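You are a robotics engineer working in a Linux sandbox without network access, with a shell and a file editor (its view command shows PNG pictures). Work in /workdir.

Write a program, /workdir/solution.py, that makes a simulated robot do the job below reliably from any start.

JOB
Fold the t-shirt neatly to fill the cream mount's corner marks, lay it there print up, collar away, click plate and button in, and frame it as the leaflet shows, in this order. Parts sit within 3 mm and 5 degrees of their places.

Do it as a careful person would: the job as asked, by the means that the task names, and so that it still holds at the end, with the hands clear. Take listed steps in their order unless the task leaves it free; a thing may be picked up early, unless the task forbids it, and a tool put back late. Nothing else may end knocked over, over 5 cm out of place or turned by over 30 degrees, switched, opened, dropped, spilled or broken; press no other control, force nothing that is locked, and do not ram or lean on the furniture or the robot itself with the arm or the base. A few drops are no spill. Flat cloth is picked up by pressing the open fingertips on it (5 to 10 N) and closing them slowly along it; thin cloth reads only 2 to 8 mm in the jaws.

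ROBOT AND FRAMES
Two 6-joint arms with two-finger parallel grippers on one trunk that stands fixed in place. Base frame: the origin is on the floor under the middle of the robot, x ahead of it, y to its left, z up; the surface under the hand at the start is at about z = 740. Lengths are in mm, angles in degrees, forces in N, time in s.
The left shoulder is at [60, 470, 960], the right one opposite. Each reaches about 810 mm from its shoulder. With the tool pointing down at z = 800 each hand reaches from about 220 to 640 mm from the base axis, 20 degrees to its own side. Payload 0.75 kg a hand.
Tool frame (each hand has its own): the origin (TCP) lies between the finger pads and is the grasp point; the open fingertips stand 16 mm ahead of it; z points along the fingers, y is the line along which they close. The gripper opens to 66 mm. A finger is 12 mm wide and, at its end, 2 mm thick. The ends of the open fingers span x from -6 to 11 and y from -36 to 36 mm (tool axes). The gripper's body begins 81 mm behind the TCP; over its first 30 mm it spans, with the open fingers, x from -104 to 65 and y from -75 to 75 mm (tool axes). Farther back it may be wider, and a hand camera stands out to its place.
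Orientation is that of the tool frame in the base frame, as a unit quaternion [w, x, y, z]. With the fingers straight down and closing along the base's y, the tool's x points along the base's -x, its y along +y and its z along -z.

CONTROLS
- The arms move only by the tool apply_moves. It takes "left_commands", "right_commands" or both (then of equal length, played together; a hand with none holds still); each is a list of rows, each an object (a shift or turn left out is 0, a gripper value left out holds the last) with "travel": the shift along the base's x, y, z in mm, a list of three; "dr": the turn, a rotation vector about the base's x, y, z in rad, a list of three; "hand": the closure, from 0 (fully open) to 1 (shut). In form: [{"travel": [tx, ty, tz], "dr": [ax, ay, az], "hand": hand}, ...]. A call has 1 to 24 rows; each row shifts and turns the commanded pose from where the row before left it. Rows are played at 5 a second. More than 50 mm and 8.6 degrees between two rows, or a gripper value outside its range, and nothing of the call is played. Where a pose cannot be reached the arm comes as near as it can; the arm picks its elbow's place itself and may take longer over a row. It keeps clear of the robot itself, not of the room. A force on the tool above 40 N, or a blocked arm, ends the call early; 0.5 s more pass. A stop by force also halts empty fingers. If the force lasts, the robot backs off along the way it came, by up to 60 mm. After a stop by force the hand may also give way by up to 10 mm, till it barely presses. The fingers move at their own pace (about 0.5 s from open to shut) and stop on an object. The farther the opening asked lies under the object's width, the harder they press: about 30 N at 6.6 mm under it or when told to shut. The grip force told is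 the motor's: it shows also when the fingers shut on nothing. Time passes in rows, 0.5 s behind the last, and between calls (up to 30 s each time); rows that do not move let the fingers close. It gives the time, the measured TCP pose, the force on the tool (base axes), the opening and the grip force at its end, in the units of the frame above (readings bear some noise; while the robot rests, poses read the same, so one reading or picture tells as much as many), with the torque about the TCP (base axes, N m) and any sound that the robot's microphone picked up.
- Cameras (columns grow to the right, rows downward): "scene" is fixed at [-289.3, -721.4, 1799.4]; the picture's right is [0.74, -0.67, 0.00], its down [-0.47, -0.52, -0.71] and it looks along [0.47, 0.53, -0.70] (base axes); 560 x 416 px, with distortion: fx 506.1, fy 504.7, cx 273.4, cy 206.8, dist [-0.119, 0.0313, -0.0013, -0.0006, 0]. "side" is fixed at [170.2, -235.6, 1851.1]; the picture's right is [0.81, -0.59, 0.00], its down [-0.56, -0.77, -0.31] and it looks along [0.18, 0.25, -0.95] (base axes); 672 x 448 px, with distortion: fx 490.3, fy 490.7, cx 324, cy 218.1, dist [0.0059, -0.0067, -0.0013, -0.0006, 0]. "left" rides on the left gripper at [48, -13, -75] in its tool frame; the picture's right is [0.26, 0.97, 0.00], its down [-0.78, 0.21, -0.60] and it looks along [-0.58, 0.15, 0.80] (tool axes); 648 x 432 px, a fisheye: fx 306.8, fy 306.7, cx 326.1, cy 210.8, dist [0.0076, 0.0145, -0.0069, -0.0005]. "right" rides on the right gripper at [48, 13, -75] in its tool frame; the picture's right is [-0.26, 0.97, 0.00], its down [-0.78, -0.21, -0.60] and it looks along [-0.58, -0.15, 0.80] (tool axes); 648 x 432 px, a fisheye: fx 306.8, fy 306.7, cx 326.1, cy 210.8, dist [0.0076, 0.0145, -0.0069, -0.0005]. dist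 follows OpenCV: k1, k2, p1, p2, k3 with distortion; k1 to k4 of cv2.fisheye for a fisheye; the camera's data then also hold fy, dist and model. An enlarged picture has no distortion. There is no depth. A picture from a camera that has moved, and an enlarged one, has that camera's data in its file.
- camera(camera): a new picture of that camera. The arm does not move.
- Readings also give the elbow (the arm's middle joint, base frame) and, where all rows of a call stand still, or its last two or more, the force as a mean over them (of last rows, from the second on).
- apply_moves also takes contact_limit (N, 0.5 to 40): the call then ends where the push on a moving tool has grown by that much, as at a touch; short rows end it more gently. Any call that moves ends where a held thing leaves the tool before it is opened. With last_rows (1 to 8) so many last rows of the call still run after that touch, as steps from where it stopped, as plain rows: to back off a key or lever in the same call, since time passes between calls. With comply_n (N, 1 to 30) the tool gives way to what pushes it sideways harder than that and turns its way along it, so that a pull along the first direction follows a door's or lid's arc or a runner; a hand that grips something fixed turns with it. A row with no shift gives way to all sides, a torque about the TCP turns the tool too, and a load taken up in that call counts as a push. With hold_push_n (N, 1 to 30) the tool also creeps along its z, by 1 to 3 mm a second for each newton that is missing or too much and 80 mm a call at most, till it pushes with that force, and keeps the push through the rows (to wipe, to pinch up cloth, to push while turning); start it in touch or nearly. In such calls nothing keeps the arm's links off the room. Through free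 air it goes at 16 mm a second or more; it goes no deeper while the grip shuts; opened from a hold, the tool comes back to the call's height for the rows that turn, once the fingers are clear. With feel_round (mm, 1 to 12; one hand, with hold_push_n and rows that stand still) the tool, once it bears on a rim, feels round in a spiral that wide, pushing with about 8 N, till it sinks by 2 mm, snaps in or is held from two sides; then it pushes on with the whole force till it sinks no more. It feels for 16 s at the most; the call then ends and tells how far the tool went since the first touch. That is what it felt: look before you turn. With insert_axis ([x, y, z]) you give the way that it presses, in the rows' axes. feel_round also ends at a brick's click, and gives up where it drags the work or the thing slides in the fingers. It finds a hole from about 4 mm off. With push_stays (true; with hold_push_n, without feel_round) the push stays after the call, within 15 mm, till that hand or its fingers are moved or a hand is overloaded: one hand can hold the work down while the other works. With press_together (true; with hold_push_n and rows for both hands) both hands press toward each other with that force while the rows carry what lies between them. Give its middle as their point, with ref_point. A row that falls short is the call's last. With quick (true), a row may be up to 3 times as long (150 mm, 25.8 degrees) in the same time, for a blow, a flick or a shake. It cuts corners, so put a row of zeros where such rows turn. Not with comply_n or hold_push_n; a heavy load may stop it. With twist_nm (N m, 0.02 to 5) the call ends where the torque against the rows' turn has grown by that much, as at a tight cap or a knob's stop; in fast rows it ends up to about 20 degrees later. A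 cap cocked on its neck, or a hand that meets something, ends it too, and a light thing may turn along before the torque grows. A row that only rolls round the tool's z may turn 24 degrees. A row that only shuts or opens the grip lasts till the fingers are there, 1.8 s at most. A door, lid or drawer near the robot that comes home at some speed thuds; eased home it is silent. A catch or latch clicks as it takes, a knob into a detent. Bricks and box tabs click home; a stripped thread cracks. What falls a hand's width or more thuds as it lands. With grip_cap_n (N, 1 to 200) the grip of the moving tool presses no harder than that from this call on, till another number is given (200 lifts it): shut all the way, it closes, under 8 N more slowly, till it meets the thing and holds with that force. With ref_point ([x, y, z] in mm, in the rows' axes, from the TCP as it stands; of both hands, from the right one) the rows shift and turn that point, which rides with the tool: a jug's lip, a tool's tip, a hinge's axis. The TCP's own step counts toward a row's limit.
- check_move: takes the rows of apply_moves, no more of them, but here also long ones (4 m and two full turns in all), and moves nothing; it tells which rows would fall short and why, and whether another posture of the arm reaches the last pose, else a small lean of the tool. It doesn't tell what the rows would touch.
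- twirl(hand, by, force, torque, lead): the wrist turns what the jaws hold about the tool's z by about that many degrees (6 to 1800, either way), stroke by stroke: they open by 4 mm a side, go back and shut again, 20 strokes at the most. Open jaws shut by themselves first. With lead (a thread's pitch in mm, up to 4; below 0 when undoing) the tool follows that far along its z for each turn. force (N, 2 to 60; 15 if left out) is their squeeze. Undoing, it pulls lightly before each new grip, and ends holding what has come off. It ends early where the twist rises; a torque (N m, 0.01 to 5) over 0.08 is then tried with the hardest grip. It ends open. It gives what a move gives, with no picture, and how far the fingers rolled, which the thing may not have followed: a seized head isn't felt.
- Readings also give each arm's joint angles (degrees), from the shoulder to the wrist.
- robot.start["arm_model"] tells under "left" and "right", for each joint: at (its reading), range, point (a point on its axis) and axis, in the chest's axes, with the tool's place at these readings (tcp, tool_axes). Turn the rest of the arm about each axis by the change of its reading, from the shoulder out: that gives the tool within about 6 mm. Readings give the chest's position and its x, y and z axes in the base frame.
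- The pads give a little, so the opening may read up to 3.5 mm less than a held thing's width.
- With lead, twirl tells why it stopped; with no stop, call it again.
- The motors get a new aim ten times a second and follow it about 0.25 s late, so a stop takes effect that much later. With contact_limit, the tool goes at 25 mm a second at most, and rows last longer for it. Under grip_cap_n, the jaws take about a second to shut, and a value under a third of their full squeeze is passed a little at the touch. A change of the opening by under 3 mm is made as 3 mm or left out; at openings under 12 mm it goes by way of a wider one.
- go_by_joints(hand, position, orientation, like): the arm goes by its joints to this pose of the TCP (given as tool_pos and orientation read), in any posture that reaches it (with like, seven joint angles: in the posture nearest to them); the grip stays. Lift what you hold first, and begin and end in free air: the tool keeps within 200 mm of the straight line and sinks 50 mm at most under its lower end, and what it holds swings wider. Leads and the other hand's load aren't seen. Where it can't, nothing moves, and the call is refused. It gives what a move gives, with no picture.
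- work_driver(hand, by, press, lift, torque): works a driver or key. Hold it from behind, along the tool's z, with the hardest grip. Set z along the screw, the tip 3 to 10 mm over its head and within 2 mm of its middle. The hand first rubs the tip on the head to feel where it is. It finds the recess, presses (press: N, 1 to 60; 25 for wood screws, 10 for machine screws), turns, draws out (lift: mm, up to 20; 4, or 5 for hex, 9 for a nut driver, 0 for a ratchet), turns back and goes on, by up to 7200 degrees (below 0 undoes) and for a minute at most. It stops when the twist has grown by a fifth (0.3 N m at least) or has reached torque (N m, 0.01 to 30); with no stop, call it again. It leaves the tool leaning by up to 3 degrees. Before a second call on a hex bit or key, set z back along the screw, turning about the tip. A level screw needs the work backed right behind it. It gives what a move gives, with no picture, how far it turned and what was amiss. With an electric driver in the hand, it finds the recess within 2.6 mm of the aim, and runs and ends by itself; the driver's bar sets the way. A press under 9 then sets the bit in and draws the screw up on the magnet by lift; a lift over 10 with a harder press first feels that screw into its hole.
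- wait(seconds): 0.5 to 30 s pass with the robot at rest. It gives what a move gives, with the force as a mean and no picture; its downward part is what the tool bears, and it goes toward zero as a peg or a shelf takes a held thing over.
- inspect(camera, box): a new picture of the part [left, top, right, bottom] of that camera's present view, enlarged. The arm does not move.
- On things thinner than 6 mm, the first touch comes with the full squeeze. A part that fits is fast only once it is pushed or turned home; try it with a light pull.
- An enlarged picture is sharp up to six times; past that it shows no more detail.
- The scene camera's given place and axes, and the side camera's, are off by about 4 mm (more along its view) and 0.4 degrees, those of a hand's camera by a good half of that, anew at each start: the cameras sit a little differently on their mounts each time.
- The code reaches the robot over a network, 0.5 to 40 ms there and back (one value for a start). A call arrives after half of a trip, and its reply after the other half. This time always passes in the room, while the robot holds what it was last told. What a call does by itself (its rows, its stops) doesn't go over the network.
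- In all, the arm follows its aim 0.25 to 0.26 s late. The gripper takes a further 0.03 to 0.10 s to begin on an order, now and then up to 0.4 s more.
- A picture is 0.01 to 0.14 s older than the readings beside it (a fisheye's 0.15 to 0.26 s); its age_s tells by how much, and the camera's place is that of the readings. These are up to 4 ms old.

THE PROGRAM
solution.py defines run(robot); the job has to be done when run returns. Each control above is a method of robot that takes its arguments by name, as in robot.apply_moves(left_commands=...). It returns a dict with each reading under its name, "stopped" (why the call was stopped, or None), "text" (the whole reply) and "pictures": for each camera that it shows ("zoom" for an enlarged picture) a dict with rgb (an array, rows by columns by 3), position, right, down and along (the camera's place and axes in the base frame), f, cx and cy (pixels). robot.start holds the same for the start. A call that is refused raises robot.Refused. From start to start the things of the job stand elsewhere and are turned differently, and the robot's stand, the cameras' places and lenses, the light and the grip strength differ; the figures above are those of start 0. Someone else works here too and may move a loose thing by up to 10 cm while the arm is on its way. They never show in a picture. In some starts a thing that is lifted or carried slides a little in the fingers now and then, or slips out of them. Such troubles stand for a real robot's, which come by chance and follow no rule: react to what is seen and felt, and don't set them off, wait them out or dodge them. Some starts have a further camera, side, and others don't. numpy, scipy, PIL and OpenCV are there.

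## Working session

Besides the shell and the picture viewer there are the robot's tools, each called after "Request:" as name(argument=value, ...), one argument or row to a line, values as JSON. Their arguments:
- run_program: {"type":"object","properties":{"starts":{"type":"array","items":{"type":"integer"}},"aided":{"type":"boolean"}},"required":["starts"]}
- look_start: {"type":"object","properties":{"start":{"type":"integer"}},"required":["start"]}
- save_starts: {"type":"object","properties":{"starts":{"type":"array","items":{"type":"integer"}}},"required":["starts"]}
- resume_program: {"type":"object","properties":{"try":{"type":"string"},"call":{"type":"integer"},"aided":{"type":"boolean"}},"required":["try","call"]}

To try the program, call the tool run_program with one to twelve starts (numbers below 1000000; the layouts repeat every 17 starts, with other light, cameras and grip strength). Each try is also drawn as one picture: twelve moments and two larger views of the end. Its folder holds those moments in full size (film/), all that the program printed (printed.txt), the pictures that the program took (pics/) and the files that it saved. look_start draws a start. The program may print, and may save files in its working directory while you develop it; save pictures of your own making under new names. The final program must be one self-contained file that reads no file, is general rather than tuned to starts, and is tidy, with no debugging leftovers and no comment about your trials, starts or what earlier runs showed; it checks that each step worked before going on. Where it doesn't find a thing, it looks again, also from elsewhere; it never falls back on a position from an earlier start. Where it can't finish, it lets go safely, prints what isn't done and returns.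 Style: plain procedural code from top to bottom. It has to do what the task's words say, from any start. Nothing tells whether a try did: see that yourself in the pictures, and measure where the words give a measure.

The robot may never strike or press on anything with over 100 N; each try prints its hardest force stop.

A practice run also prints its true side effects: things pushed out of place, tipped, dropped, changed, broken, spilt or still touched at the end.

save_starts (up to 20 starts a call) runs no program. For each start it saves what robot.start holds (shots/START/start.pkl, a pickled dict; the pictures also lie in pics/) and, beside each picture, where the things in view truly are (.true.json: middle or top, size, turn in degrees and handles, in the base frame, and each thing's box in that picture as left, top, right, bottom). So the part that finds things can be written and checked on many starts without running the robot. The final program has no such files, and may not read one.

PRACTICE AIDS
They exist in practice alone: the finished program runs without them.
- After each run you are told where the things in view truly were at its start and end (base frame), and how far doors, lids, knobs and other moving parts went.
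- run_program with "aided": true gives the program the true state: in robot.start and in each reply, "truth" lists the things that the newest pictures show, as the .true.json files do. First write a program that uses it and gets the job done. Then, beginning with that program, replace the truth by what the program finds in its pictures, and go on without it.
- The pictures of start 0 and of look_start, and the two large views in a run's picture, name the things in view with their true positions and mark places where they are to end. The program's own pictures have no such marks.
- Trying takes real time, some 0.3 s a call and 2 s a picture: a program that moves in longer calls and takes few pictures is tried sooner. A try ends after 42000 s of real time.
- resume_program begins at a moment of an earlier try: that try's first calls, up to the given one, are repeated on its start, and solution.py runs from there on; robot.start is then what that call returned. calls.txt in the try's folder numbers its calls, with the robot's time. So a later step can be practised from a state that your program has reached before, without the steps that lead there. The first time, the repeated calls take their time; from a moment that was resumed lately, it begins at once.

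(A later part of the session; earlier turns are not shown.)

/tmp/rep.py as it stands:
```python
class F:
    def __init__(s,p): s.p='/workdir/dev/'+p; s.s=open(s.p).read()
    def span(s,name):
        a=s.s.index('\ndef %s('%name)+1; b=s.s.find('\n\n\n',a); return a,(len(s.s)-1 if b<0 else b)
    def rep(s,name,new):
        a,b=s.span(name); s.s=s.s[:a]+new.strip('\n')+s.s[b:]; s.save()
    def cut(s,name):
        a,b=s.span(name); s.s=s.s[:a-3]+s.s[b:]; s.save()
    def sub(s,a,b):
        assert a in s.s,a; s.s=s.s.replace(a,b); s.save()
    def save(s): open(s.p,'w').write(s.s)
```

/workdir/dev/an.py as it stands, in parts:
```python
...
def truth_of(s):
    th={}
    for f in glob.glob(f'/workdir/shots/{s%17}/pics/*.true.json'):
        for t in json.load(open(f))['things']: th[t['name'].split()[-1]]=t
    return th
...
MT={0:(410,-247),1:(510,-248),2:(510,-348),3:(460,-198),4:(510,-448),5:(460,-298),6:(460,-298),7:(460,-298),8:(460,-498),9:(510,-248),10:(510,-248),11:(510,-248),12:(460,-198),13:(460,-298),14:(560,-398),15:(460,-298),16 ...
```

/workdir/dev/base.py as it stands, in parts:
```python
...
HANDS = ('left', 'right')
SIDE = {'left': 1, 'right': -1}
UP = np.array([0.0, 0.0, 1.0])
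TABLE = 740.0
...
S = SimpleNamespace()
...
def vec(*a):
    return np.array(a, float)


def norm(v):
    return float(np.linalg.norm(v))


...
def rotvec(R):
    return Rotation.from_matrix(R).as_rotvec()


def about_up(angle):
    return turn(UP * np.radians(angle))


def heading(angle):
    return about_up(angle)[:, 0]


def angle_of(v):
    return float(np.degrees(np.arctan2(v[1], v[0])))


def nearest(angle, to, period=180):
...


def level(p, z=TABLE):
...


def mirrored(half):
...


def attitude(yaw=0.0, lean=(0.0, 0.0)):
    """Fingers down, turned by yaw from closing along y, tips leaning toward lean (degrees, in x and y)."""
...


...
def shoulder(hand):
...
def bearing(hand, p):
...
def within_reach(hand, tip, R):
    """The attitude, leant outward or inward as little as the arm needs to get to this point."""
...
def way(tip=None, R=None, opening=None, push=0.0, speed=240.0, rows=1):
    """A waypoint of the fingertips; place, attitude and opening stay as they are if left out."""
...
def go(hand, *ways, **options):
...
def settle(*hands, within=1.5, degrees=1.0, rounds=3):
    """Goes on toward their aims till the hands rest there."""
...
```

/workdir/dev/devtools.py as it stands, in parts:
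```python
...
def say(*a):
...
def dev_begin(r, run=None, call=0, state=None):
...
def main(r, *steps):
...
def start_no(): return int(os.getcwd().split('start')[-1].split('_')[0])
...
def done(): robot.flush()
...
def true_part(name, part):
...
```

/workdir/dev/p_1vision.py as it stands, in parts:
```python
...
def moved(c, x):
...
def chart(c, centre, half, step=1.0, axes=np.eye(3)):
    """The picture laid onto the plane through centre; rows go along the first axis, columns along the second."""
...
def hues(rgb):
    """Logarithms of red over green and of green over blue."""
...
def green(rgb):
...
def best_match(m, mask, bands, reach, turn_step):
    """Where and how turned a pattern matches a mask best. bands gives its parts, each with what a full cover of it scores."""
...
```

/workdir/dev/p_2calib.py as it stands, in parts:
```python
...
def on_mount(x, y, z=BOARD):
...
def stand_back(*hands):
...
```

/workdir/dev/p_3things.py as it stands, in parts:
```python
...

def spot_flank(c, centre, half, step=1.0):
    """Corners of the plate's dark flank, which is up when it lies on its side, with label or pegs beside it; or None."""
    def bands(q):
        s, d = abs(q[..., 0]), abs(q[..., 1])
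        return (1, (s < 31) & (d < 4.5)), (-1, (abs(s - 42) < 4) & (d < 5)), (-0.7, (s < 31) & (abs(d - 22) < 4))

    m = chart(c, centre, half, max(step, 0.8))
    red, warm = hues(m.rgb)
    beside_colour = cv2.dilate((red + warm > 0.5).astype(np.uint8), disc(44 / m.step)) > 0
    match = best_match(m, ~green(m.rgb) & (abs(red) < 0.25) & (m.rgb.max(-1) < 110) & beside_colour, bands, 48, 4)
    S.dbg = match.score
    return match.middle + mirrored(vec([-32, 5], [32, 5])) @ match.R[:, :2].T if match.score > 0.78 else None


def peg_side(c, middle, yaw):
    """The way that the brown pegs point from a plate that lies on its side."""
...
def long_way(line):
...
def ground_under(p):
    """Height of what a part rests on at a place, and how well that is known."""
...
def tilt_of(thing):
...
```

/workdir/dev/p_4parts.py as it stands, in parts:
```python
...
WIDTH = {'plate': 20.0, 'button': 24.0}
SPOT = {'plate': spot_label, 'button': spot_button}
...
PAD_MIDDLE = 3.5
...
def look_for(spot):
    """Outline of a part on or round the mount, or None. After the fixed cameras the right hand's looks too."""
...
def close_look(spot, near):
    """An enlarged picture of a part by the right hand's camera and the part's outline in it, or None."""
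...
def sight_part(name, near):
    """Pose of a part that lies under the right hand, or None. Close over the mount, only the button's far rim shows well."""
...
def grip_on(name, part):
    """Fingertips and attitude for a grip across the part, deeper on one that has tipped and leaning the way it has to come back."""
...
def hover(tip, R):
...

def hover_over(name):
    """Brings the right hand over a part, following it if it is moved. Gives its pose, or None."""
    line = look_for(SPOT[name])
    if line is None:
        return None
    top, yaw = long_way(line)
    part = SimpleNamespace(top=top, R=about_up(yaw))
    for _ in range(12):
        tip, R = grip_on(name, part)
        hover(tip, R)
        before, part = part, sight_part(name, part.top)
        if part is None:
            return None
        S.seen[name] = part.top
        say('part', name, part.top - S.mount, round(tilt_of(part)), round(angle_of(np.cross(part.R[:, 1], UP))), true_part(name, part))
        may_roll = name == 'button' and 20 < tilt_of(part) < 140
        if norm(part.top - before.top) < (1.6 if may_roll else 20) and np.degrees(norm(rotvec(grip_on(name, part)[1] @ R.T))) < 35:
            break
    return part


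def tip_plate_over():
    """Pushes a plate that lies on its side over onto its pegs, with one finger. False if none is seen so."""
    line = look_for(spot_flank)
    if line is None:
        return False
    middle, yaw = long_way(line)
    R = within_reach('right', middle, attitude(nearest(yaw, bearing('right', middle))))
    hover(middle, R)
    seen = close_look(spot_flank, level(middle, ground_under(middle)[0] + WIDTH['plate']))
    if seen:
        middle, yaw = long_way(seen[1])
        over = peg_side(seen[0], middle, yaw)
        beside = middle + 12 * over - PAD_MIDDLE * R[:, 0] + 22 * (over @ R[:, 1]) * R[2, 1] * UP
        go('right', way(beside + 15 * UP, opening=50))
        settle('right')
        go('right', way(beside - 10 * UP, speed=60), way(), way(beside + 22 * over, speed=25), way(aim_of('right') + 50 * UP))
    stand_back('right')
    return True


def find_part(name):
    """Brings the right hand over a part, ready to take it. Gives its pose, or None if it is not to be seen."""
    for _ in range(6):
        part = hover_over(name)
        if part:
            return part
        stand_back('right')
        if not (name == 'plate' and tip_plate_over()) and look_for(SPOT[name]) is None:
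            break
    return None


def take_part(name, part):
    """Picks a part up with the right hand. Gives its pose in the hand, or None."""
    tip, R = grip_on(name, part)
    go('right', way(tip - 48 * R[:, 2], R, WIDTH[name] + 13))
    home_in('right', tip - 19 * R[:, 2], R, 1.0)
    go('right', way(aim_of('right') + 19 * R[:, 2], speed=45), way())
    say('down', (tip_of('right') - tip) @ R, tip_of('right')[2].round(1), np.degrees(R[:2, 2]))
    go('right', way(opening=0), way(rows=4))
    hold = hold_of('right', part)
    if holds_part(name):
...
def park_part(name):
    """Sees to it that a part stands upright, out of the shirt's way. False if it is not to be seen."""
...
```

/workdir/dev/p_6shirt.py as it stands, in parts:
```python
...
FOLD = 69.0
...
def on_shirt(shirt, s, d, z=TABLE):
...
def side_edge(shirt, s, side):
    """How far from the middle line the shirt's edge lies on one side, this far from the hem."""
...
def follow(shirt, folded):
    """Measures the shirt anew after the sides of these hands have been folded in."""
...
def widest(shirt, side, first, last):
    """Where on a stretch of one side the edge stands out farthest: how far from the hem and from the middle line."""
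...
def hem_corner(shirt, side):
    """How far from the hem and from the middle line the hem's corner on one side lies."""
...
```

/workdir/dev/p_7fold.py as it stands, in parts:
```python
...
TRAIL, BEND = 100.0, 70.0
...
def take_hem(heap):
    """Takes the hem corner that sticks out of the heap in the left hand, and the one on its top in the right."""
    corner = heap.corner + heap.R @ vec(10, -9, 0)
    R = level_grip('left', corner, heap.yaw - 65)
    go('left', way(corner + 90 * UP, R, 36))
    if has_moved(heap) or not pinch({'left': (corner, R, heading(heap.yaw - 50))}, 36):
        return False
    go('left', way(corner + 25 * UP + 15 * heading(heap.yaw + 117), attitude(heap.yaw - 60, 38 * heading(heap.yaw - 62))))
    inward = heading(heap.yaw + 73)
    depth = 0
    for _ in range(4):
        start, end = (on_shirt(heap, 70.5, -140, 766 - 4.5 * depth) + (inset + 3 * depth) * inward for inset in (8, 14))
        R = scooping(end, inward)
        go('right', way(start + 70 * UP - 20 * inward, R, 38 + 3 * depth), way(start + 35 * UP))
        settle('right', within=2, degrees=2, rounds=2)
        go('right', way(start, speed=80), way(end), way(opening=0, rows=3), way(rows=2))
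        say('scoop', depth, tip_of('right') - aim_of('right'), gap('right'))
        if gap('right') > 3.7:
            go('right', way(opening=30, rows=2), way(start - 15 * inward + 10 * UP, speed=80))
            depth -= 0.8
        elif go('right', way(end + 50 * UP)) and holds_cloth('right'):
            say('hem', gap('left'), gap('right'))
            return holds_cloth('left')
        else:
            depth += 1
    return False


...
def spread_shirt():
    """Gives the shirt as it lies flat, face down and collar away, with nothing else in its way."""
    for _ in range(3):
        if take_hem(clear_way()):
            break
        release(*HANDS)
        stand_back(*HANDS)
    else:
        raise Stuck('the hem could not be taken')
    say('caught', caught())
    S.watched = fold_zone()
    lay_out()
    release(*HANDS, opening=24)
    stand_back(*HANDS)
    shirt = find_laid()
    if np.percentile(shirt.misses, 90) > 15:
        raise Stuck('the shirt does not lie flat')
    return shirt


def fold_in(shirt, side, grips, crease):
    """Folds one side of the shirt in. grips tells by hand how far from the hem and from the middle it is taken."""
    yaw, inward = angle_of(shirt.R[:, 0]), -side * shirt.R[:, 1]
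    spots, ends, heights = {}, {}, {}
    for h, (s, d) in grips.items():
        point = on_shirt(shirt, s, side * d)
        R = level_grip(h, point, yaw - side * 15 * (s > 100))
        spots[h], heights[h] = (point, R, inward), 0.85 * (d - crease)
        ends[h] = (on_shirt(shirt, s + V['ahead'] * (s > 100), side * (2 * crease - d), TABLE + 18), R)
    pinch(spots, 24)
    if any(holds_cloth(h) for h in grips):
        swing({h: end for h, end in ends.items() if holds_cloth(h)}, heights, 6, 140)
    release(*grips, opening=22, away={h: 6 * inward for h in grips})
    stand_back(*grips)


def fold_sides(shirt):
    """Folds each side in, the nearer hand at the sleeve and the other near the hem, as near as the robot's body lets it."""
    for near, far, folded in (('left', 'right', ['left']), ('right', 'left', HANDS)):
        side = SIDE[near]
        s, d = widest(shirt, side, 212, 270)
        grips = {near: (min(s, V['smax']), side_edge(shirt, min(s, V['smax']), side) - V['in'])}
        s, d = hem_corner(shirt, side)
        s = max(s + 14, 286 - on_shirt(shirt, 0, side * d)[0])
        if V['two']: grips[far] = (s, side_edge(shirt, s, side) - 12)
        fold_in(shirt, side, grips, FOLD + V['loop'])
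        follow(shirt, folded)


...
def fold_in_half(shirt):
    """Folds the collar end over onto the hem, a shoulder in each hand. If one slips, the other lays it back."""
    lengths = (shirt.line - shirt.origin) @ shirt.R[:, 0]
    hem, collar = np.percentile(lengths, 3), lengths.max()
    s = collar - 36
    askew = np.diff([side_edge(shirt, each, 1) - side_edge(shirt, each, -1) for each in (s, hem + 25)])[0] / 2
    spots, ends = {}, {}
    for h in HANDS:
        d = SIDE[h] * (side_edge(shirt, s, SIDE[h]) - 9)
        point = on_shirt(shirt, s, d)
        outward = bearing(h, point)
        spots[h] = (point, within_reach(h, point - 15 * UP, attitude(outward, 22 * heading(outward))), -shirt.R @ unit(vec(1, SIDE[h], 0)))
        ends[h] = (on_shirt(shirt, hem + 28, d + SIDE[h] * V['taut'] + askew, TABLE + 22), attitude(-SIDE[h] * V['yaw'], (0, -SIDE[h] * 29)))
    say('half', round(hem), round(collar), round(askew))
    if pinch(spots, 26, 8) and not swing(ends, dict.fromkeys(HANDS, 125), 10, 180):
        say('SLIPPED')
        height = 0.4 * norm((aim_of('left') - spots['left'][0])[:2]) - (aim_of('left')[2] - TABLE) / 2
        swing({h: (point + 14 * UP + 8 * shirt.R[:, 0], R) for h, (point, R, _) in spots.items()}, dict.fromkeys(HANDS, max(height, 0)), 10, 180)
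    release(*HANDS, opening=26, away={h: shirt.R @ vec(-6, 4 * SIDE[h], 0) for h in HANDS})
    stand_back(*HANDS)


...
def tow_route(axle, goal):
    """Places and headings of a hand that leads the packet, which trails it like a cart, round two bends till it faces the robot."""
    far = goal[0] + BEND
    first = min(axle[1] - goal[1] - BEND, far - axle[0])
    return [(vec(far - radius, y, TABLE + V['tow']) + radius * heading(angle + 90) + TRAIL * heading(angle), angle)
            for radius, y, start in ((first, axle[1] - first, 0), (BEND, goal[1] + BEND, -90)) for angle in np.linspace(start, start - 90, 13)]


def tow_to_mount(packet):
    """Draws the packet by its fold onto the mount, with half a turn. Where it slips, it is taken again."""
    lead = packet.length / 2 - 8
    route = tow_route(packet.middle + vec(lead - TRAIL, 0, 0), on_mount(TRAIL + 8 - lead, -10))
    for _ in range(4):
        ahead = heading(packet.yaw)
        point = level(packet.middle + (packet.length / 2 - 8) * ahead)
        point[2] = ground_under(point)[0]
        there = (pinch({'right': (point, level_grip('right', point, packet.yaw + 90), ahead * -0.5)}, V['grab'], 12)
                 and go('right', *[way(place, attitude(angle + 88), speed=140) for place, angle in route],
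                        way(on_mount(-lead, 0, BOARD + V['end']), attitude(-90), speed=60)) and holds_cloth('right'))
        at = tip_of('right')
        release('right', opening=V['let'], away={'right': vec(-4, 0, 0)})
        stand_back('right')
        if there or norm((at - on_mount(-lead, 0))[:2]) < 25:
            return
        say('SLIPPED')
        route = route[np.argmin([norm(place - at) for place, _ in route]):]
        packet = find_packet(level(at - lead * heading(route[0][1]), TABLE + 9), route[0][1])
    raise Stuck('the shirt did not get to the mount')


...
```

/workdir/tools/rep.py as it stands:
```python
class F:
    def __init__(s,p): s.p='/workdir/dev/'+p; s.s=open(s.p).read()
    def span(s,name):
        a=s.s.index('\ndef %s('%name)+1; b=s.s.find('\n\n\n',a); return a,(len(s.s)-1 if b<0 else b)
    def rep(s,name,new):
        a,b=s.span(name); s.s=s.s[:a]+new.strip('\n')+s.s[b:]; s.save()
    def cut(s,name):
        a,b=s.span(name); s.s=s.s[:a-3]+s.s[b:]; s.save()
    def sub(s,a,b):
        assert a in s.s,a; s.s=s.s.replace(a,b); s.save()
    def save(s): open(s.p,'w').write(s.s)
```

```bash
cd /workdir; cat > /tmp/e1.py <<'E'
exec(open('/workdir/tools/rep.py').read())
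f=F('p_3things.py')
f.rep('spot_flank','''
def spot_flank(c, centre, half, step=1.0):
    """Corners of the plate's dark flank, which is up when it lies on its side, with label or pegs beside it; or None."""
    def bands(q):
        s, d = abs(q[..., 0]), abs(q[..., 1])
        return (1, (s < 31) & (d < 4.5)), (-1, (abs(s - 42) < 4) & (d < 5)), (-0.7, (s < 31) & (abs(d - 22) < 4))

    m = chart(c, centre, half, max(step, 0.8))
    match = best_match(m, ~green(m.rgb) & (abs(hues(m.rgb)[0]) < 0.25) & (m.rgb.max(-1) < 120), bands, 48, 4)
    coloured = sum(hues(chart(c, match.middle, (28, 16), 0.4, match.R).rgb)) > 0.45
    S.dbg = match.score + round(coloured.mean() * 100) * 10
    return match.middle + mirrored(vec([-32, 5], [32, 5])) @ match.R[:, :2].T if match.score > 0.8 and coloured.mean() > 0.008 else None
''')
E
python3 /tmp/e1.py; python3 /tmp/a.py | sed 's/np.float..//g'
```

```text
pegs 0.36311806458979845 0.006687626242637634
[-0.3  1.   0. ] -162.0 18.0
pegs 0.3809833060950041 -0.008757546544075012
[-0.3  1.   0. ] -162.0 17.999998092651367
pegs 0.004310868680477142 0.25774694606661797
[ 0.2 -1.  -0. ] 9.0 10.000006675720215
pegs 0.0007223039865493774 0.2107008472084999
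[ 0.2 -1.  -0. ] 9.0 10.000006675720215
050_start340 
050_start341 38si:ok0/360.94 39si:ok0/370.93 40si:miss/0.55 41sc:FALSE[-107.  117.]/360.81 42sc:ok4/410.85 43sc:miss/0.77 45ri:miss/0.65 47ri:miss/0.67 50si:ok1/360.93 52ri:miss/10.61 55si:ok0/430.92 57si:miss/330.63 64si:ok1/360.94 65si:ok0/370.94 66si:miss/0.54
050_start342 
050_start343 
050_start346 
050_start347 
050_start349 34si:miss/0.55 35si:ok6/30.93 36si:ok6/10.91 37sc:miss/0.28 38sc:ok16/500.99 40ri:ok8/120.97 42si:miss/0.55 44ri:miss/40.62 47si:miss/0.88 49si:ok6/30.95 58si:miss/0.54 59si:ok6/30.91 61ri:ok6/100.99 63si:miss/0.54 65ri:miss/0.58
050_start350 
050_start351 
050_start352 
050_start353 
050_start356 36si:ok4/140.96 37si:ok4/150.97 38si:miss/0.40 39sc:ok3/410.81 40sc:ok2/450.91 42ri:ok7/130.93 44si:ok4/140.97 46ri:miss/20.61 49si:ok3/100.96 51si:ok2/160.98 58si:ok4/150.98 59si:ok4/150.96 60si:miss/650.28 61sc:ok3/410.84 62sc:ok1/460.91 64ri:ok8/120.89 66si:ok3/150.98
048_start315 41ri:FALSE[-130.  287.]/30.94
049_start323 
049_start324 
049_start325 
049_start326 
049_start327 
049_start328 
```

```bash
cd /workdir; python3 - <<'E'
exec(open('/workdir/tools/rep.py').read())
f=F('p_3things.py')
f.sub("    S.dbg = match.score + round(coloured.mean() * 100) * 10\n","")
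f.sub("match.R).rgb)) > 0.45","match.R).rgb)) > 0.35")
E
grep -A3 MISSED runs/050_start356/log.txt | cut -c1-100; tools/b <<'E'
def run(r):
    s=start_no(); dev_begin(r,'050_start%d'%s,{349:33,341:37,356:35}[s])
    main(r,lambda: say(park_part('plate'))); done()
E
```

```text
MISSED 8.6
#34 apply_moves {'right_commands': 3} real 3.4/104 t=44.7 | r [506, -106, 783] e[-4.1, -0.1, -12.9] 
#35 apply_moves {'right_commands': 17} real 8.3/112 t=48.7 | r [170, -641, 1041] e[-0.5, -1.3, 0.8] 
#36 inspect {'camera': 'side', 'box': [468, 143, 672, 409]} real 1.0/113
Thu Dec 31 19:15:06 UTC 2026
```

Request:
resume_program(
  try="050_start349",
  call=33,
  aided=true,
)

```text
start 349: the program ran to its end; ended at 131 s after 66 calls; force stops 0; side effects: none; picture: runs/054_start349/film.png
truly, at the start (base frame, mm): yellow baby t-shirt middle [558.0, 34.0, 763.0], its own corners (two of the hem, then the upper outer ends) [[622.0, -2.0, 775.0], [474.0, -34.0, 742.0], [525.0, 126.0, 741.0], [638.0, 18.0, 767.0]], the middle of its top edge [632.0, 3.0, 742.0], 25% lying open; open box frame middle [482.0, 337.0, 764.0], turned 70.0 degrees; keepsake plate middle [387.0, -53.0, 748.0], turned -170.0 degrees; keepsake button middle [286.0, -380.0, 748.0], turned -54.0 degrees; peg holder middle [333.0, -252.0, 744.0], turned -90.0 degrees
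truly, at the end (base frame, mm): yellow baby t-shirt middle [558.0, 34.0, 763.0], its own corners (two of the hem, then the upper outer ends) [[622.0, -2.0, 775.0], [474.0, -34.0, 742.0], [525.0, 126.0, 741.0], [638.0, 18.0, 767.0]], the middle of its top edge [632.0, 3.0, 742.0], 25% lying open; open box frame middle [482.0, 337.0, 764.0], turned 70.0 degrees; keepsake plate middle [470.0, -503.0, 748.0], turned 176.0 degrees; keepsake button middle [286.0, -380.0, 748.0], turned -54.0 degrees
```

Request:
resume_program(
  try="050_start341",
  call=37,
  aided=true,
)

```text
start 341: the program ran to its end; ended at 205 s after 123 calls; force stops 0; side effects: none; picture: runs/055_start341/film.png
truly, at the start (base frame, mm): yellow baby t-shirt middle [513.0, 73.0, 763.0], its own corners (two of the hem, then the upper outer ends) [[569.0, 24.0, 775.0], [417.0, 23.0, 742.0], [499.0, 169.0, 741.0], [588.0, 41.0, 767.0]], the middle of its top edge [579.0, 28.0, 742.0], 25% lying open; open box frame middle [546.0, 377.0, 764.0], turned -80.0 degrees; keepsake plate middle [593.0, -114.0, 748.0], turned -100.0 degrees; keepsake button middle [363.0, -364.0, 748.0], turned 170.0 degrees; peg holder middle [333.0, -252.0, 744.0], turned -90.0 degrees
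truly, at the end (base frame, mm): yellow baby t-shirt middle [513.0, 73.0, 763.0], its own corners (two of the hem, then the upper outer ends) [[569.0, 24.0, 775.0], [417.0, 23.0, 742.0], [499.0, 169.0, 741.0], [588.0, 41.0, 767.0]], the middle of its top edge [579.0, 28.0, 742.0], 25% lying open; open box frame middle [546.0, 377.0, 764.0], turned -80.0 degrees; keepsake plate middle [714.0, -104.0, 750.0], turned -98.0 degrees; keepsake button middle [363.0, -364.0, 748.0], turned 170.0 degrees
```

Request:
resume_program(
  try="050_start356",
  call=35,
  aided=true,
)

```text
start 356: the program ran to its end; ended at 112 s after 49 calls; force stops 0; side effects: none; picture: runs/056_start356/film.png
truly, at the start (base frame, mm): yellow baby t-shirt middle [513.0, 73.0, 763.0], its own corners (two of the hem, then the upper outer ends) [[569.0, 24.0, 775.0], [417.0, 23.0, 742.0], [499.0, 169.0, 741.0], [588.0, 41.0, 767.0]], the middle of its top edge [579.0, 28.0, 742.0], 25% lying open; open box frame middle [556.0, 330.0, 764.0], turned 105.0 degrees; keepsake plate middle [515.0, -100.0, 748.0], turned 8.0 degrees; keepsake button middle [336.0, -375.0, 748.0], turned 160.0 degrees; peg holder middle [333.0, -252.0, 744.0], turned -90.0 degrees
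truly, at the end (base frame, mm): yellow baby t-shirt middle [513.0, 73.0, 763.0], its own corners (two of the hem, then the upper outer ends) [[569.0, 24.0, 775.0], [417.0, 23.0, 742.0], [499.0, 169.0, 741.0], [588.0, 41.0, 767.0]], the middle of its top edge [579.0, 28.0, 742.0], 25% lying open; open box frame middle [556.0, 330.0, 764.0], turned 105.0 degrees; keepsake plate middle [472.0, -499.0, 748.0], turned -5.0 degrees; keepsake button middle [336.0, -375.0, 748.0], turned 160.0 degrees
```

```bash
cd /workdir; for n in 54 55 56; do tools/g $n '^[a-zA-Z]|STOP|short' | grep -v '^words' | head -40; done
```

```text
== 054_start349
pegs 0.2 -0.0
pegs 0.2 -0.0
part plate [-131. 268.6 4.4] 39 -162 TRUE tilt 38 err [ 0.4 -1.3 -0.2]
down [-3.7 0.5 -8.7] 749.8 [-8.8 27.3]
held plate [ 8.3 -4.2 -6.7] [ 7.4 -0.4 -5.1] [-0.9 -1.8 -0.1] TRUE tilt 30 err [ 0.6 -0.9 -0.1]
stood [-0.1 -0.5 -0.7] [-0.9 -0.8]
part plate [ -39.8 -255.3 6.1] 1 176 TRUE tilt 0 err [ 0.4 -0.3 -1.4]
True
FINISHED
== 055_start341
UNREACHABLE right 15 [ 601. -146.4 814.4] [ 32.3 40.7 85.4 -21.4 11.8 -1.6 11. ]
pegs -0.0 -0.0
UNREACHABLE right 15 [ 612.1 -157.6 816. ] [ 31.2 40.9 85.5 -29.8 10.3 -1.7 8.9]
pegs -0.0 -0.0
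UNREACHABLE right 2 [ 695. -104.7 760.9] [ 29.7 64.8 52.9 4. 10.3 -39.9 8.6]
UNREACHABLE right 16 [ 612.2 -153.2 806.4] [ 31.7 42.4 84.8 -34.5 9.9 -2.4 8.2]
UNREACHABLE right 15 [ 618.5 -160.1 813.3] [ 30.9 42. 84. -30.2 11.1 -5.7 9.7]
pegs -0.1 -0.0
UNREACHABLE right 0 [ 710.3 -103.4 777.6] [ 29.2 65.4 51.4 6.7 6.3 -47.1 6.2]
UNREACHABLE right 17 [ 627.9 -155.8 805.2] [ 30.9 44.4 81.8 -36.4 10. -11.9 8.1]
UNREACHABLE right 17 [ 627.9 -155.8 805.2] [ 30.9 44.4 81.8 -36.6 10. -12.3 8. ]
UNREACHABLE right 17 [ 627.9 -155.8 805.2] [ 30.9 44.4 81.8 -36.4 10. -11.9 8.1]
False
FINISHED
== 056_start356
pegs 0.0 0.2
part plate [ 9.4 135.9 4.8] 39 11 TRUE tilt 38 err [0.4 0.7 0.2]
down [ 0.1 0.5 -6.3] 748.8 [ 17.4 -18.9]
stood [ 0.4 2.5 -1.4] [14.4 -1.2]
part plate [ -36.4 -251.6 7.7] 1 -5 TRUE tilt 0 err [ 1.7 -0.6 0.2]
True
FINISHED
```

```bash
cd /workdir; python3 - <<'E'
exec(open('/workdir/dev/an.py').read())
for L in range(17):
    t=truth_of(L); print(L,MT[L],*['%s %s r%d'%(k,(vec(*t[k]['centre'])[:2]-MT[L]).round(),norm((vec(*t[k]['centre'])-shoulder('right'))[:2])) for k in ('plate','button') if k in t], 'leaf',(vec(*t['leaflet']['centre'])[:2]-MT[L]).round() if 'leaflet' in t else '')
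exec(open('/workdir/tools/rep.py').read())
f=F('p_4parts.py')
f.rep('hover_over','''
def hover_over(name, line):
    """Brings the right hand over a part's outline, following the part if it is moved. Gives its pose, or None."""
    top, yaw = long_way(line)
    part = SimpleNamespace(top=top, R=about_up(yaw))
    for _ in range(12):
        tip, R = grip_on(name, part)
        hover(tip, R)
        before, part = part, sight_part(name, part.top)
        if part is None:
            return None
        S.seen[name] = part.top
        say('part', name, part.top - S.mount, round(tilt_of(part)), round(angle_of(np.cross(part.R[:, 1], UP))), true_part(name, part))
        may_roll = name == 'button' and 20 < tilt_of(part) < 140
        if norm(part.top - before.top) < (1.6 if may_roll else 20) and np.degrees(norm(rotvec(grip_on(name, part)[1] @ R.T))) < 35:
            break
    return part
''')
f.rep('tip_plate_over','''
def tip_plate_over(middle):
    """If the plate lies on its side under the right hand, one finger pushes it over onto its pegs."""
    for again in (False, True):
        seen = close_look(spot_flank, level(middle, ground_under(middle)[0] + WIDTH['plate']))
        if seen is None:
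            return
        middle, yaw = long_way(seen[1])
        R = within_reach('right', middle, attitude(nearest(yaw, bearing('right', middle))))
        if not again:
            hover(middle, R)
    over = peg_side(seen[0], middle, yaw)
    beside = middle + 12 * over - PAD_MIDDLE * R[:, 0] + 22 * (over @ R[:, 1]) * R[2, 1] * UP
    go('right', way(beside + 15 * UP, opening=50))
    settle('right')
    go('right', way(beside - 10 * UP, speed=60), way(), way(beside + 22 * over, speed=25))


def rake_in(line):
    """Draws a part that lies too far out for a good grip toward the right shoulder, with the fingertips behind it."""
    middle = level(line.mean(0), TABLE + 6)
    outward = bearing('right', middle)
    behind = middle + (((line - middle) @ heading(outward)).max() + 12) * heading(outward)
    R = within_reach('right', behind, attitude(outward))
    hover(behind + 20 * UP, R)
    go('right', way(behind + 25 * UP, opening=10), way(behind, speed=50), way(middle - 50 * heading(outward), speed=50), contact_limit=25)
''')
f.rep('find_part','''
def find_part(name):
    """Brings the right hand over a part that is fit to be taken. Gives its pose, or None if it is not to be seen."""
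    for _ in range(8):
        line = look_for(SPOT[name])
        if line is None and name == 'plate':
            line = look_for(spot_flank)
        if line is None:
            break
        if norm((line.mean(0) - shoulder('right'))[:2]) > 672:
            say('RAKE')
            rake_in(line)
        else:
            part = hover_over(name, line)
            if part:
                return part
            if name == 'plate':
                tip_plate_over(line.mean(0))
        stand_back('right')
    return None
''')
E
tools/b <<'E'
def run(r):
    s=start_no(); dev_begin(r,'050_start%d'%s,{349:33,341:37,356:35}[s])
    main(r,lambda: say(park_part('plate'))); done()
E
```

```text
0 (410, -247) plate [-102. -117.] r269 button [-100.  147.] r446 leaf 
1 (510, -248) plate [ 83. 134.] r640 button [-147. -117.] r320 leaf 
2 (510, -348) plate [-193.  126.] r357 button [-139.  221.] r463 leaf 
3 (460, -198) plate [-64. 119.] r515 button [-185. -139.] r252 leaf 
4 (510, -448) plate [-37. 188.] r463 button [-193.  260.] r381 leaf [283. 177.]
5 (460, -298) plate [-51. 152.] r476 button [-142.  -29.] r294 leaf 
6 (460, -298) plate [-124.  206.] r468 button [-120.  130.] r411 leaf [246. 292.]
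7 (460, -298) plate [-131.  158.] r425 button [-168. -132.] r235 leaf 
8 (460, -498) plate [-59. 175.] r371 button [-142.  381.] r437 leaf 
9 (510, -248) plate [-123.  195.] r529 button [-224. -132.] r243 leaf 
10 (510, -248) plate [-139.  133.] r471 button [  5. 150.] r587 leaf 
11 (510, -248) plate [ 36. 131.] r600 button [-167.  111.] r437 leaf 
12 (460, -198) plate [ 83. 139.] r634 button [-158. -129.] r281 leaf [295. 194.]
13 (460, -298) plate [-98. 113.] r415 button [-154.  224.] r466 leaf 
14 (560, -398) plate [-167.  250.] r463 button [-201.  128.] r359 leaf 
15 (460, -298) plate [-174.  265.] r491 button [-160.  169.] r416 leaf 
16 (510, -248) plate [  5. 148.] r586 button [-174. -127.] r291 leaf 
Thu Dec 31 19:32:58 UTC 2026
```

Request:
resume_program(
  try="050_start341",
  call=37,
  aided=true,
)

```text
start 341: the program ran to its end; ended at 273 s after 213 calls; force stops 0; side effects: none; picture: runs/057_start341/film.png
truly, at the start (base frame, mm): yellow baby t-shirt middle [513.0, 73.0, 763.0], its own corners (two of the hem, then the upper outer ends) [[569.0, 24.0, 775.0], [417.0, 23.0, 742.0], [499.0, 169.0, 741.0], [588.0, 41.0, 767.0]], the middle of its top edge [579.0, 28.0, 742.0], 25% lying open; open box frame middle [546.0, 377.0, 764.0], turned -80.0 degrees; keepsake plate middle [593.0, -114.0, 748.0], turned -100.0 degrees; keepsake button middle [363.0, -364.0, 748.0], turned 170.0 degrees; peg holder middle [333.0, -252.0, 744.0], turned -90.0 degrees
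truly, at the end (base frame, mm): yellow baby t-shirt middle [513.0, 73.0, 763.0], its own corners (two of the hem, then the upper outer ends) [[569.0, 24.0, 775.0], [417.0, 23.0, 742.0], [499.0, 169.0, 741.0], [588.0, 41.0, 767.0]], the middle of its top edge [579.0, 28.0, 742.0], 25% lying open; open box frame middle [546.0, 377.0, 764.0], turned -80.0 degrees; keepsake plate middle [616.0, -117.0, 748.0], turned -130.0 degrees; keepsake button middle [363.0, -364.0, 748.0], turned 170.0 degrees
```

```bash
cd /workdir; for n in 57; do tools/g $n '^[a-zA-Z]|STOP|short' | grep -v '^words' | head -30; done; python3 tools/moves 057_start341
```

```text
== 057_start341
RAKE
UNREACHABLE right 13 [ 565.8 -199.8 850.8] [ 30.8 28.1 100.6 -39.3 11.5 46.4 9. ]
UNREACHABLE right 1 [705.2 -68.3 771. ] [ 31.9 69.6 48.1 -180. 0.7 180. -10.4]
#41 {right: 15, contact_limit: 25}  t=58.3 | r [705, -70, 767] e[76.0, 45.6, 21.1] F[-16, -8, 6] g9.1 [right hand out of reach, approached as far as the arm can: row 4 (r
#42 {right: 11, contact_limit: 25}  t=59.0 | r [705, -65, 771] e[75.7, 50.6, 25.4] F[-7, -3, 4] g9.1 [right hand out of reach, approached as far as the arm can: row 1 (ro
#43 {right: 10, contact_limit: 25}  t=59.8 | r [701, -64, 767] e[72.2, 51.7, 20.8] F[-6, -3, 4] g9.1 [right hand out of reach, approached as far as the arm can: row 1 (ro
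#44 {right: 9, contact_limit: 25}  t=60.8 | r [701, -70, 761] e[71.5, 46.2, 14.5] F[6, 3, 2] g9.1 [right hand out of reach, approached as far as the arm can: row 1 (row 1
pegs 0.3 -0.0
pegs 0.4 -0.0
pegs 0.4 -0.0
pegs 0.2 -0.0
pegs 0.2 -0.0
pegs 0.0 -0.0
pegs 0.0 -0.0
False
FINISHED
057_start341
  plate 39 -> 47 [680.0, -94.0, 750.0] [639.0, -117.0, 748.0]
  plate 128 -> 133 [636.0, -119.0, 748.0] [626.0, -118.0, 748.0]
```

```bash
cd /workdir; python3 - <<'E'
exec(open('/workdir/tools/rep.py').read())
f=F('p_4parts.py')
f.rep('rake_in','''
def rake_in(line):
    """Draws a part that lies too far out for a good grip toward the right shoulder, by its farthest end."""
    outward = heading(bearing('right', line.mean(0)))
    end = level(0.8 * line[np.argmax(line @ outward)] + 0.2 * line.mean(0), TABLE + 6)
    R = within_reach('right', end + 14 * outward, attitude(angle_of(outward)))
    hover(end + 20 * UP, R)
    go('right', way(end + 14 * outward + 25 * UP, opening=10), way(end + 14 * outward, speed=50), way(end - 60 * outward, speed=50))
''')
E
for n in 44 45 46 47 48 49 50; do for d in runs/0${n}_*; do s=${d#*start}; grep -q '^scoop' $d/log.txt && echo "$n $s L$((s%17)) $(grep -E '^(scoop|caught|flat)' $d/log.txt | sed -E 's/array//g;s/ +/ /g; s/^flat \[[^]]*\] [^ ]* [^ ]* (\[[^]]*\]).*/flat\1/; s/caught \(\((\[[^]]*\]).*/\1/; s/scoop //; s/\[ /[/g' | tr '\n' '|')"; done; done
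```

```text
45 289 L0 (8, 14, 766, 38) [1.5 1. 3.4] 2.9|[-4. , -7.9, 3.8]|flat[2. 4.5 11.6]|
45 290 L1 (8, 14, 766, 38) [0.4 1.7 3.8] 2.8|[-2.3, -5.2, 5. ]|flat[2. 5.3 13.3]|
45 291 L2 (8, 14, 766, 38) [4.4 -1.3 -0.1] 2.2|[-7.4, -4.4, -2.6]|flat[1.7 4.7 13.7]|
45 292 L3 (8, 14, 766, 38) [1.4 -1.3 -1.6] 2.2|[-5.5, 0.2, -0.7]|flat[2. 7.2 10.1]|
45 298 L9 (8, 14, 766, 38) [2.9 -0.7 4.8] 4.2|[1.3, -2.6, 5.8]|flat[31.1 77.1 104.2]|
45 301 L12 (8, 14, 766, 38) [1.7 -2. 0.5] 2.0|[-8.2, -0.8, -2.6]|flat[2.5 7.4 17.5]|
45 302 L13 (8, 14, 766, 38) [-0.3 -0.6 2.4] 1.9|[-1. , -7.7, -1.8]|flat[2.8 8.2 17.9]|
45 304 L15 (8, 14, 766, 38) [-1. 4.5 -0.5] 3.2|[-4. , -3. , -3.3]|flat[2.2 8.7 15.9]|
49 323 L0 0 [1.8 0.8 4.5] 2.1|[-3.7, -7. , 2.7]|flat[1.9 4.5 10.1]|
49 324 L1 0 [2.6 3.9 13.6] 2.6|[-10.2, -3.9, -1.4]|flat[2. 5.3 10. ]|
49 325 L2 0 [0.7 1.1 6.7] 2.0|[-7.3, -8.6, 0.2]|flat[2.4 6. 14.3]|
49 326 L3 0 [2.5 2.4 4.7] 2.9|[-9.5, -3.4, -6.2]|flat[2.4 7.4 17.7]|
49 327 L4 0 [0.4 -0.2 -1.6] 1.7|[-3.8, -2.6, -0.9]|flat[2.2 5.7 16.1]|
49 328 L5 0 [0.5 -0.1 2.9] 2.3|[-0.6, 0.7, 3.5]|flat[1.6 5.3 15.1]|
49 331 L8 0 [2.2 -2. 4.3] 2.1|[-6.9, -2.8, -1.5]|flat[2. 5.9 12.9]|
49 332 L9 0 [3.1 2.6 12. ] 3.7|[-5.8, 1.7, -6.1]|flat[3.8 9.5 27.3]|
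49 335 L12 0 [1.5 1.2 5.1] 2.3|[-10.7, -4. , -5.8]|flat[1.6 5.8 10.2]|
49 336 L13 0 [3.7 -0.1 1.7] 1.9|[-3.9, -6.8, -0.6]|flat[1.9 5.2 8.7]|
49 337 L14 0 [3.9 -1.2 2. ] 1.7|[-5.9, 0.8, -3. ]|flat[2.8 5.7 10.7]|
49 338 L15 0 [-1. 2.8 6.1] 2.0|[-1.1, -7.7, 4.6]|flat[1.3 4.8 11.6]|
50 340 L0 0 [2.6 2.2 4.5] 0.0|1 [2.4 0.3 2.9] 0.0|2 [0.6 2.2 -0.8] 0.0|3 [2.1 0.4 -1.8] 1.4|[-13.9, -10.7, -2.1]|flat[32.8 83.3 112.7]|
50 342 L2 0 [-0.2 1.2 3.7] 2.2|[-6.6, -4.6, -0.2]|flat[1.5 5.3 10.7]|
50 343 L3 0 [0.6 1.8 6.1] 2.7|[-1.9, -5.7, 2.7]|flat[1.8 7. 14.6]|
50 346 L6 0 [1.1 0.7 -1.4] 2.5|[-5.9, -2.2, -1.2]|flat[1.3 5. 12.5]|
50 347 L7 0 [1.4 3.4 7.7] 2.0|[-6.2, -6.8, 1.6]|flat[1.6 5.7 15.8]|
50 350 L10 0 [1.8 -0.4 4.3] 2.2|[-3.1, -6.4, 1.9]|flat[3.2 8.5 18. ]|
50 351 L11 0 [0.2 0.9 6.3] 2.7|[-8.5, -3.5, 0.7]|flat[2.2 5.3 11.2]|
50 352 L12 0 [1.3 2.2 6.8] 2.7|[-3.7, -5.4, 4.4]|flat[1.9 4.3 9.2]|
50 353 L13 0 [2.6 -1.8 4.4] 2.1|[-8.9, -8.7, -1.8]|flat[2. 5.4 16.2]|
```

```bash
cd /workdir; python3 - <<'E'
exec(open('/workdir/tools/rep.py').read())
f=F('p_7fold.py')
f.sub("s + V['ahead'] * (s > 100)","s + 4 * (s > 100)")
f.rep('fold_sides','''
def fold_sides(shirt):
    """Folds each side in, the nearer hand at the sleeve and the other near the hem, as near as the robot's body lets it."""
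    for near, far, folded in (('left', 'right', ['left']), ('right', 'left', HANDS)):
        side = SIDE[near]
        sleeve = min(widest(shirt, side, 212, 270)[0], 235)
        s, d = hem_corner(shirt, side)
        hem = max(s + 14, 286 - on_shirt(shirt, 0, side * d)[0])
        fold_in(shirt, side, {h: (s, side_edge(shirt, s, side) - 11) for h, s in ((near, sleeve), (far, hem))}, FOLD + 7.5)
        follow(shirt, folded)
''')
f.sub("d + SIDE[h] * V['taut'] + askew","d + askew")
f.sub("-SIDE[h] * V['yaw']","-SIDE[h] * 100")
f.sub("TABLE + V['tow']","TABLE + 28")
f.sub("on_mount(TRAIL + 8 - lead, -10)","on_mount(TRAIL + 8 - lead, -4)")
f.sub("V['grab']","32"); f.sub("BOARD + V['end']","BOARD + 15"); f.sub("opening=V['let']","opening=18")
f.sub("    for _ in range(4):\n        start, end","    for _ in range(3):\n        start, end")
E
grep -n "V\[" dev/p_*.py; cat > dev/full.txt <<'E'
job = run
def run(r):
    global begin
    dev_begin(r); begin=lambda g: None
    main(r,lambda: job(robot)); done()
E
tools/b < dev/full.txt
```

```text
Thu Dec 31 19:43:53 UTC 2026
```

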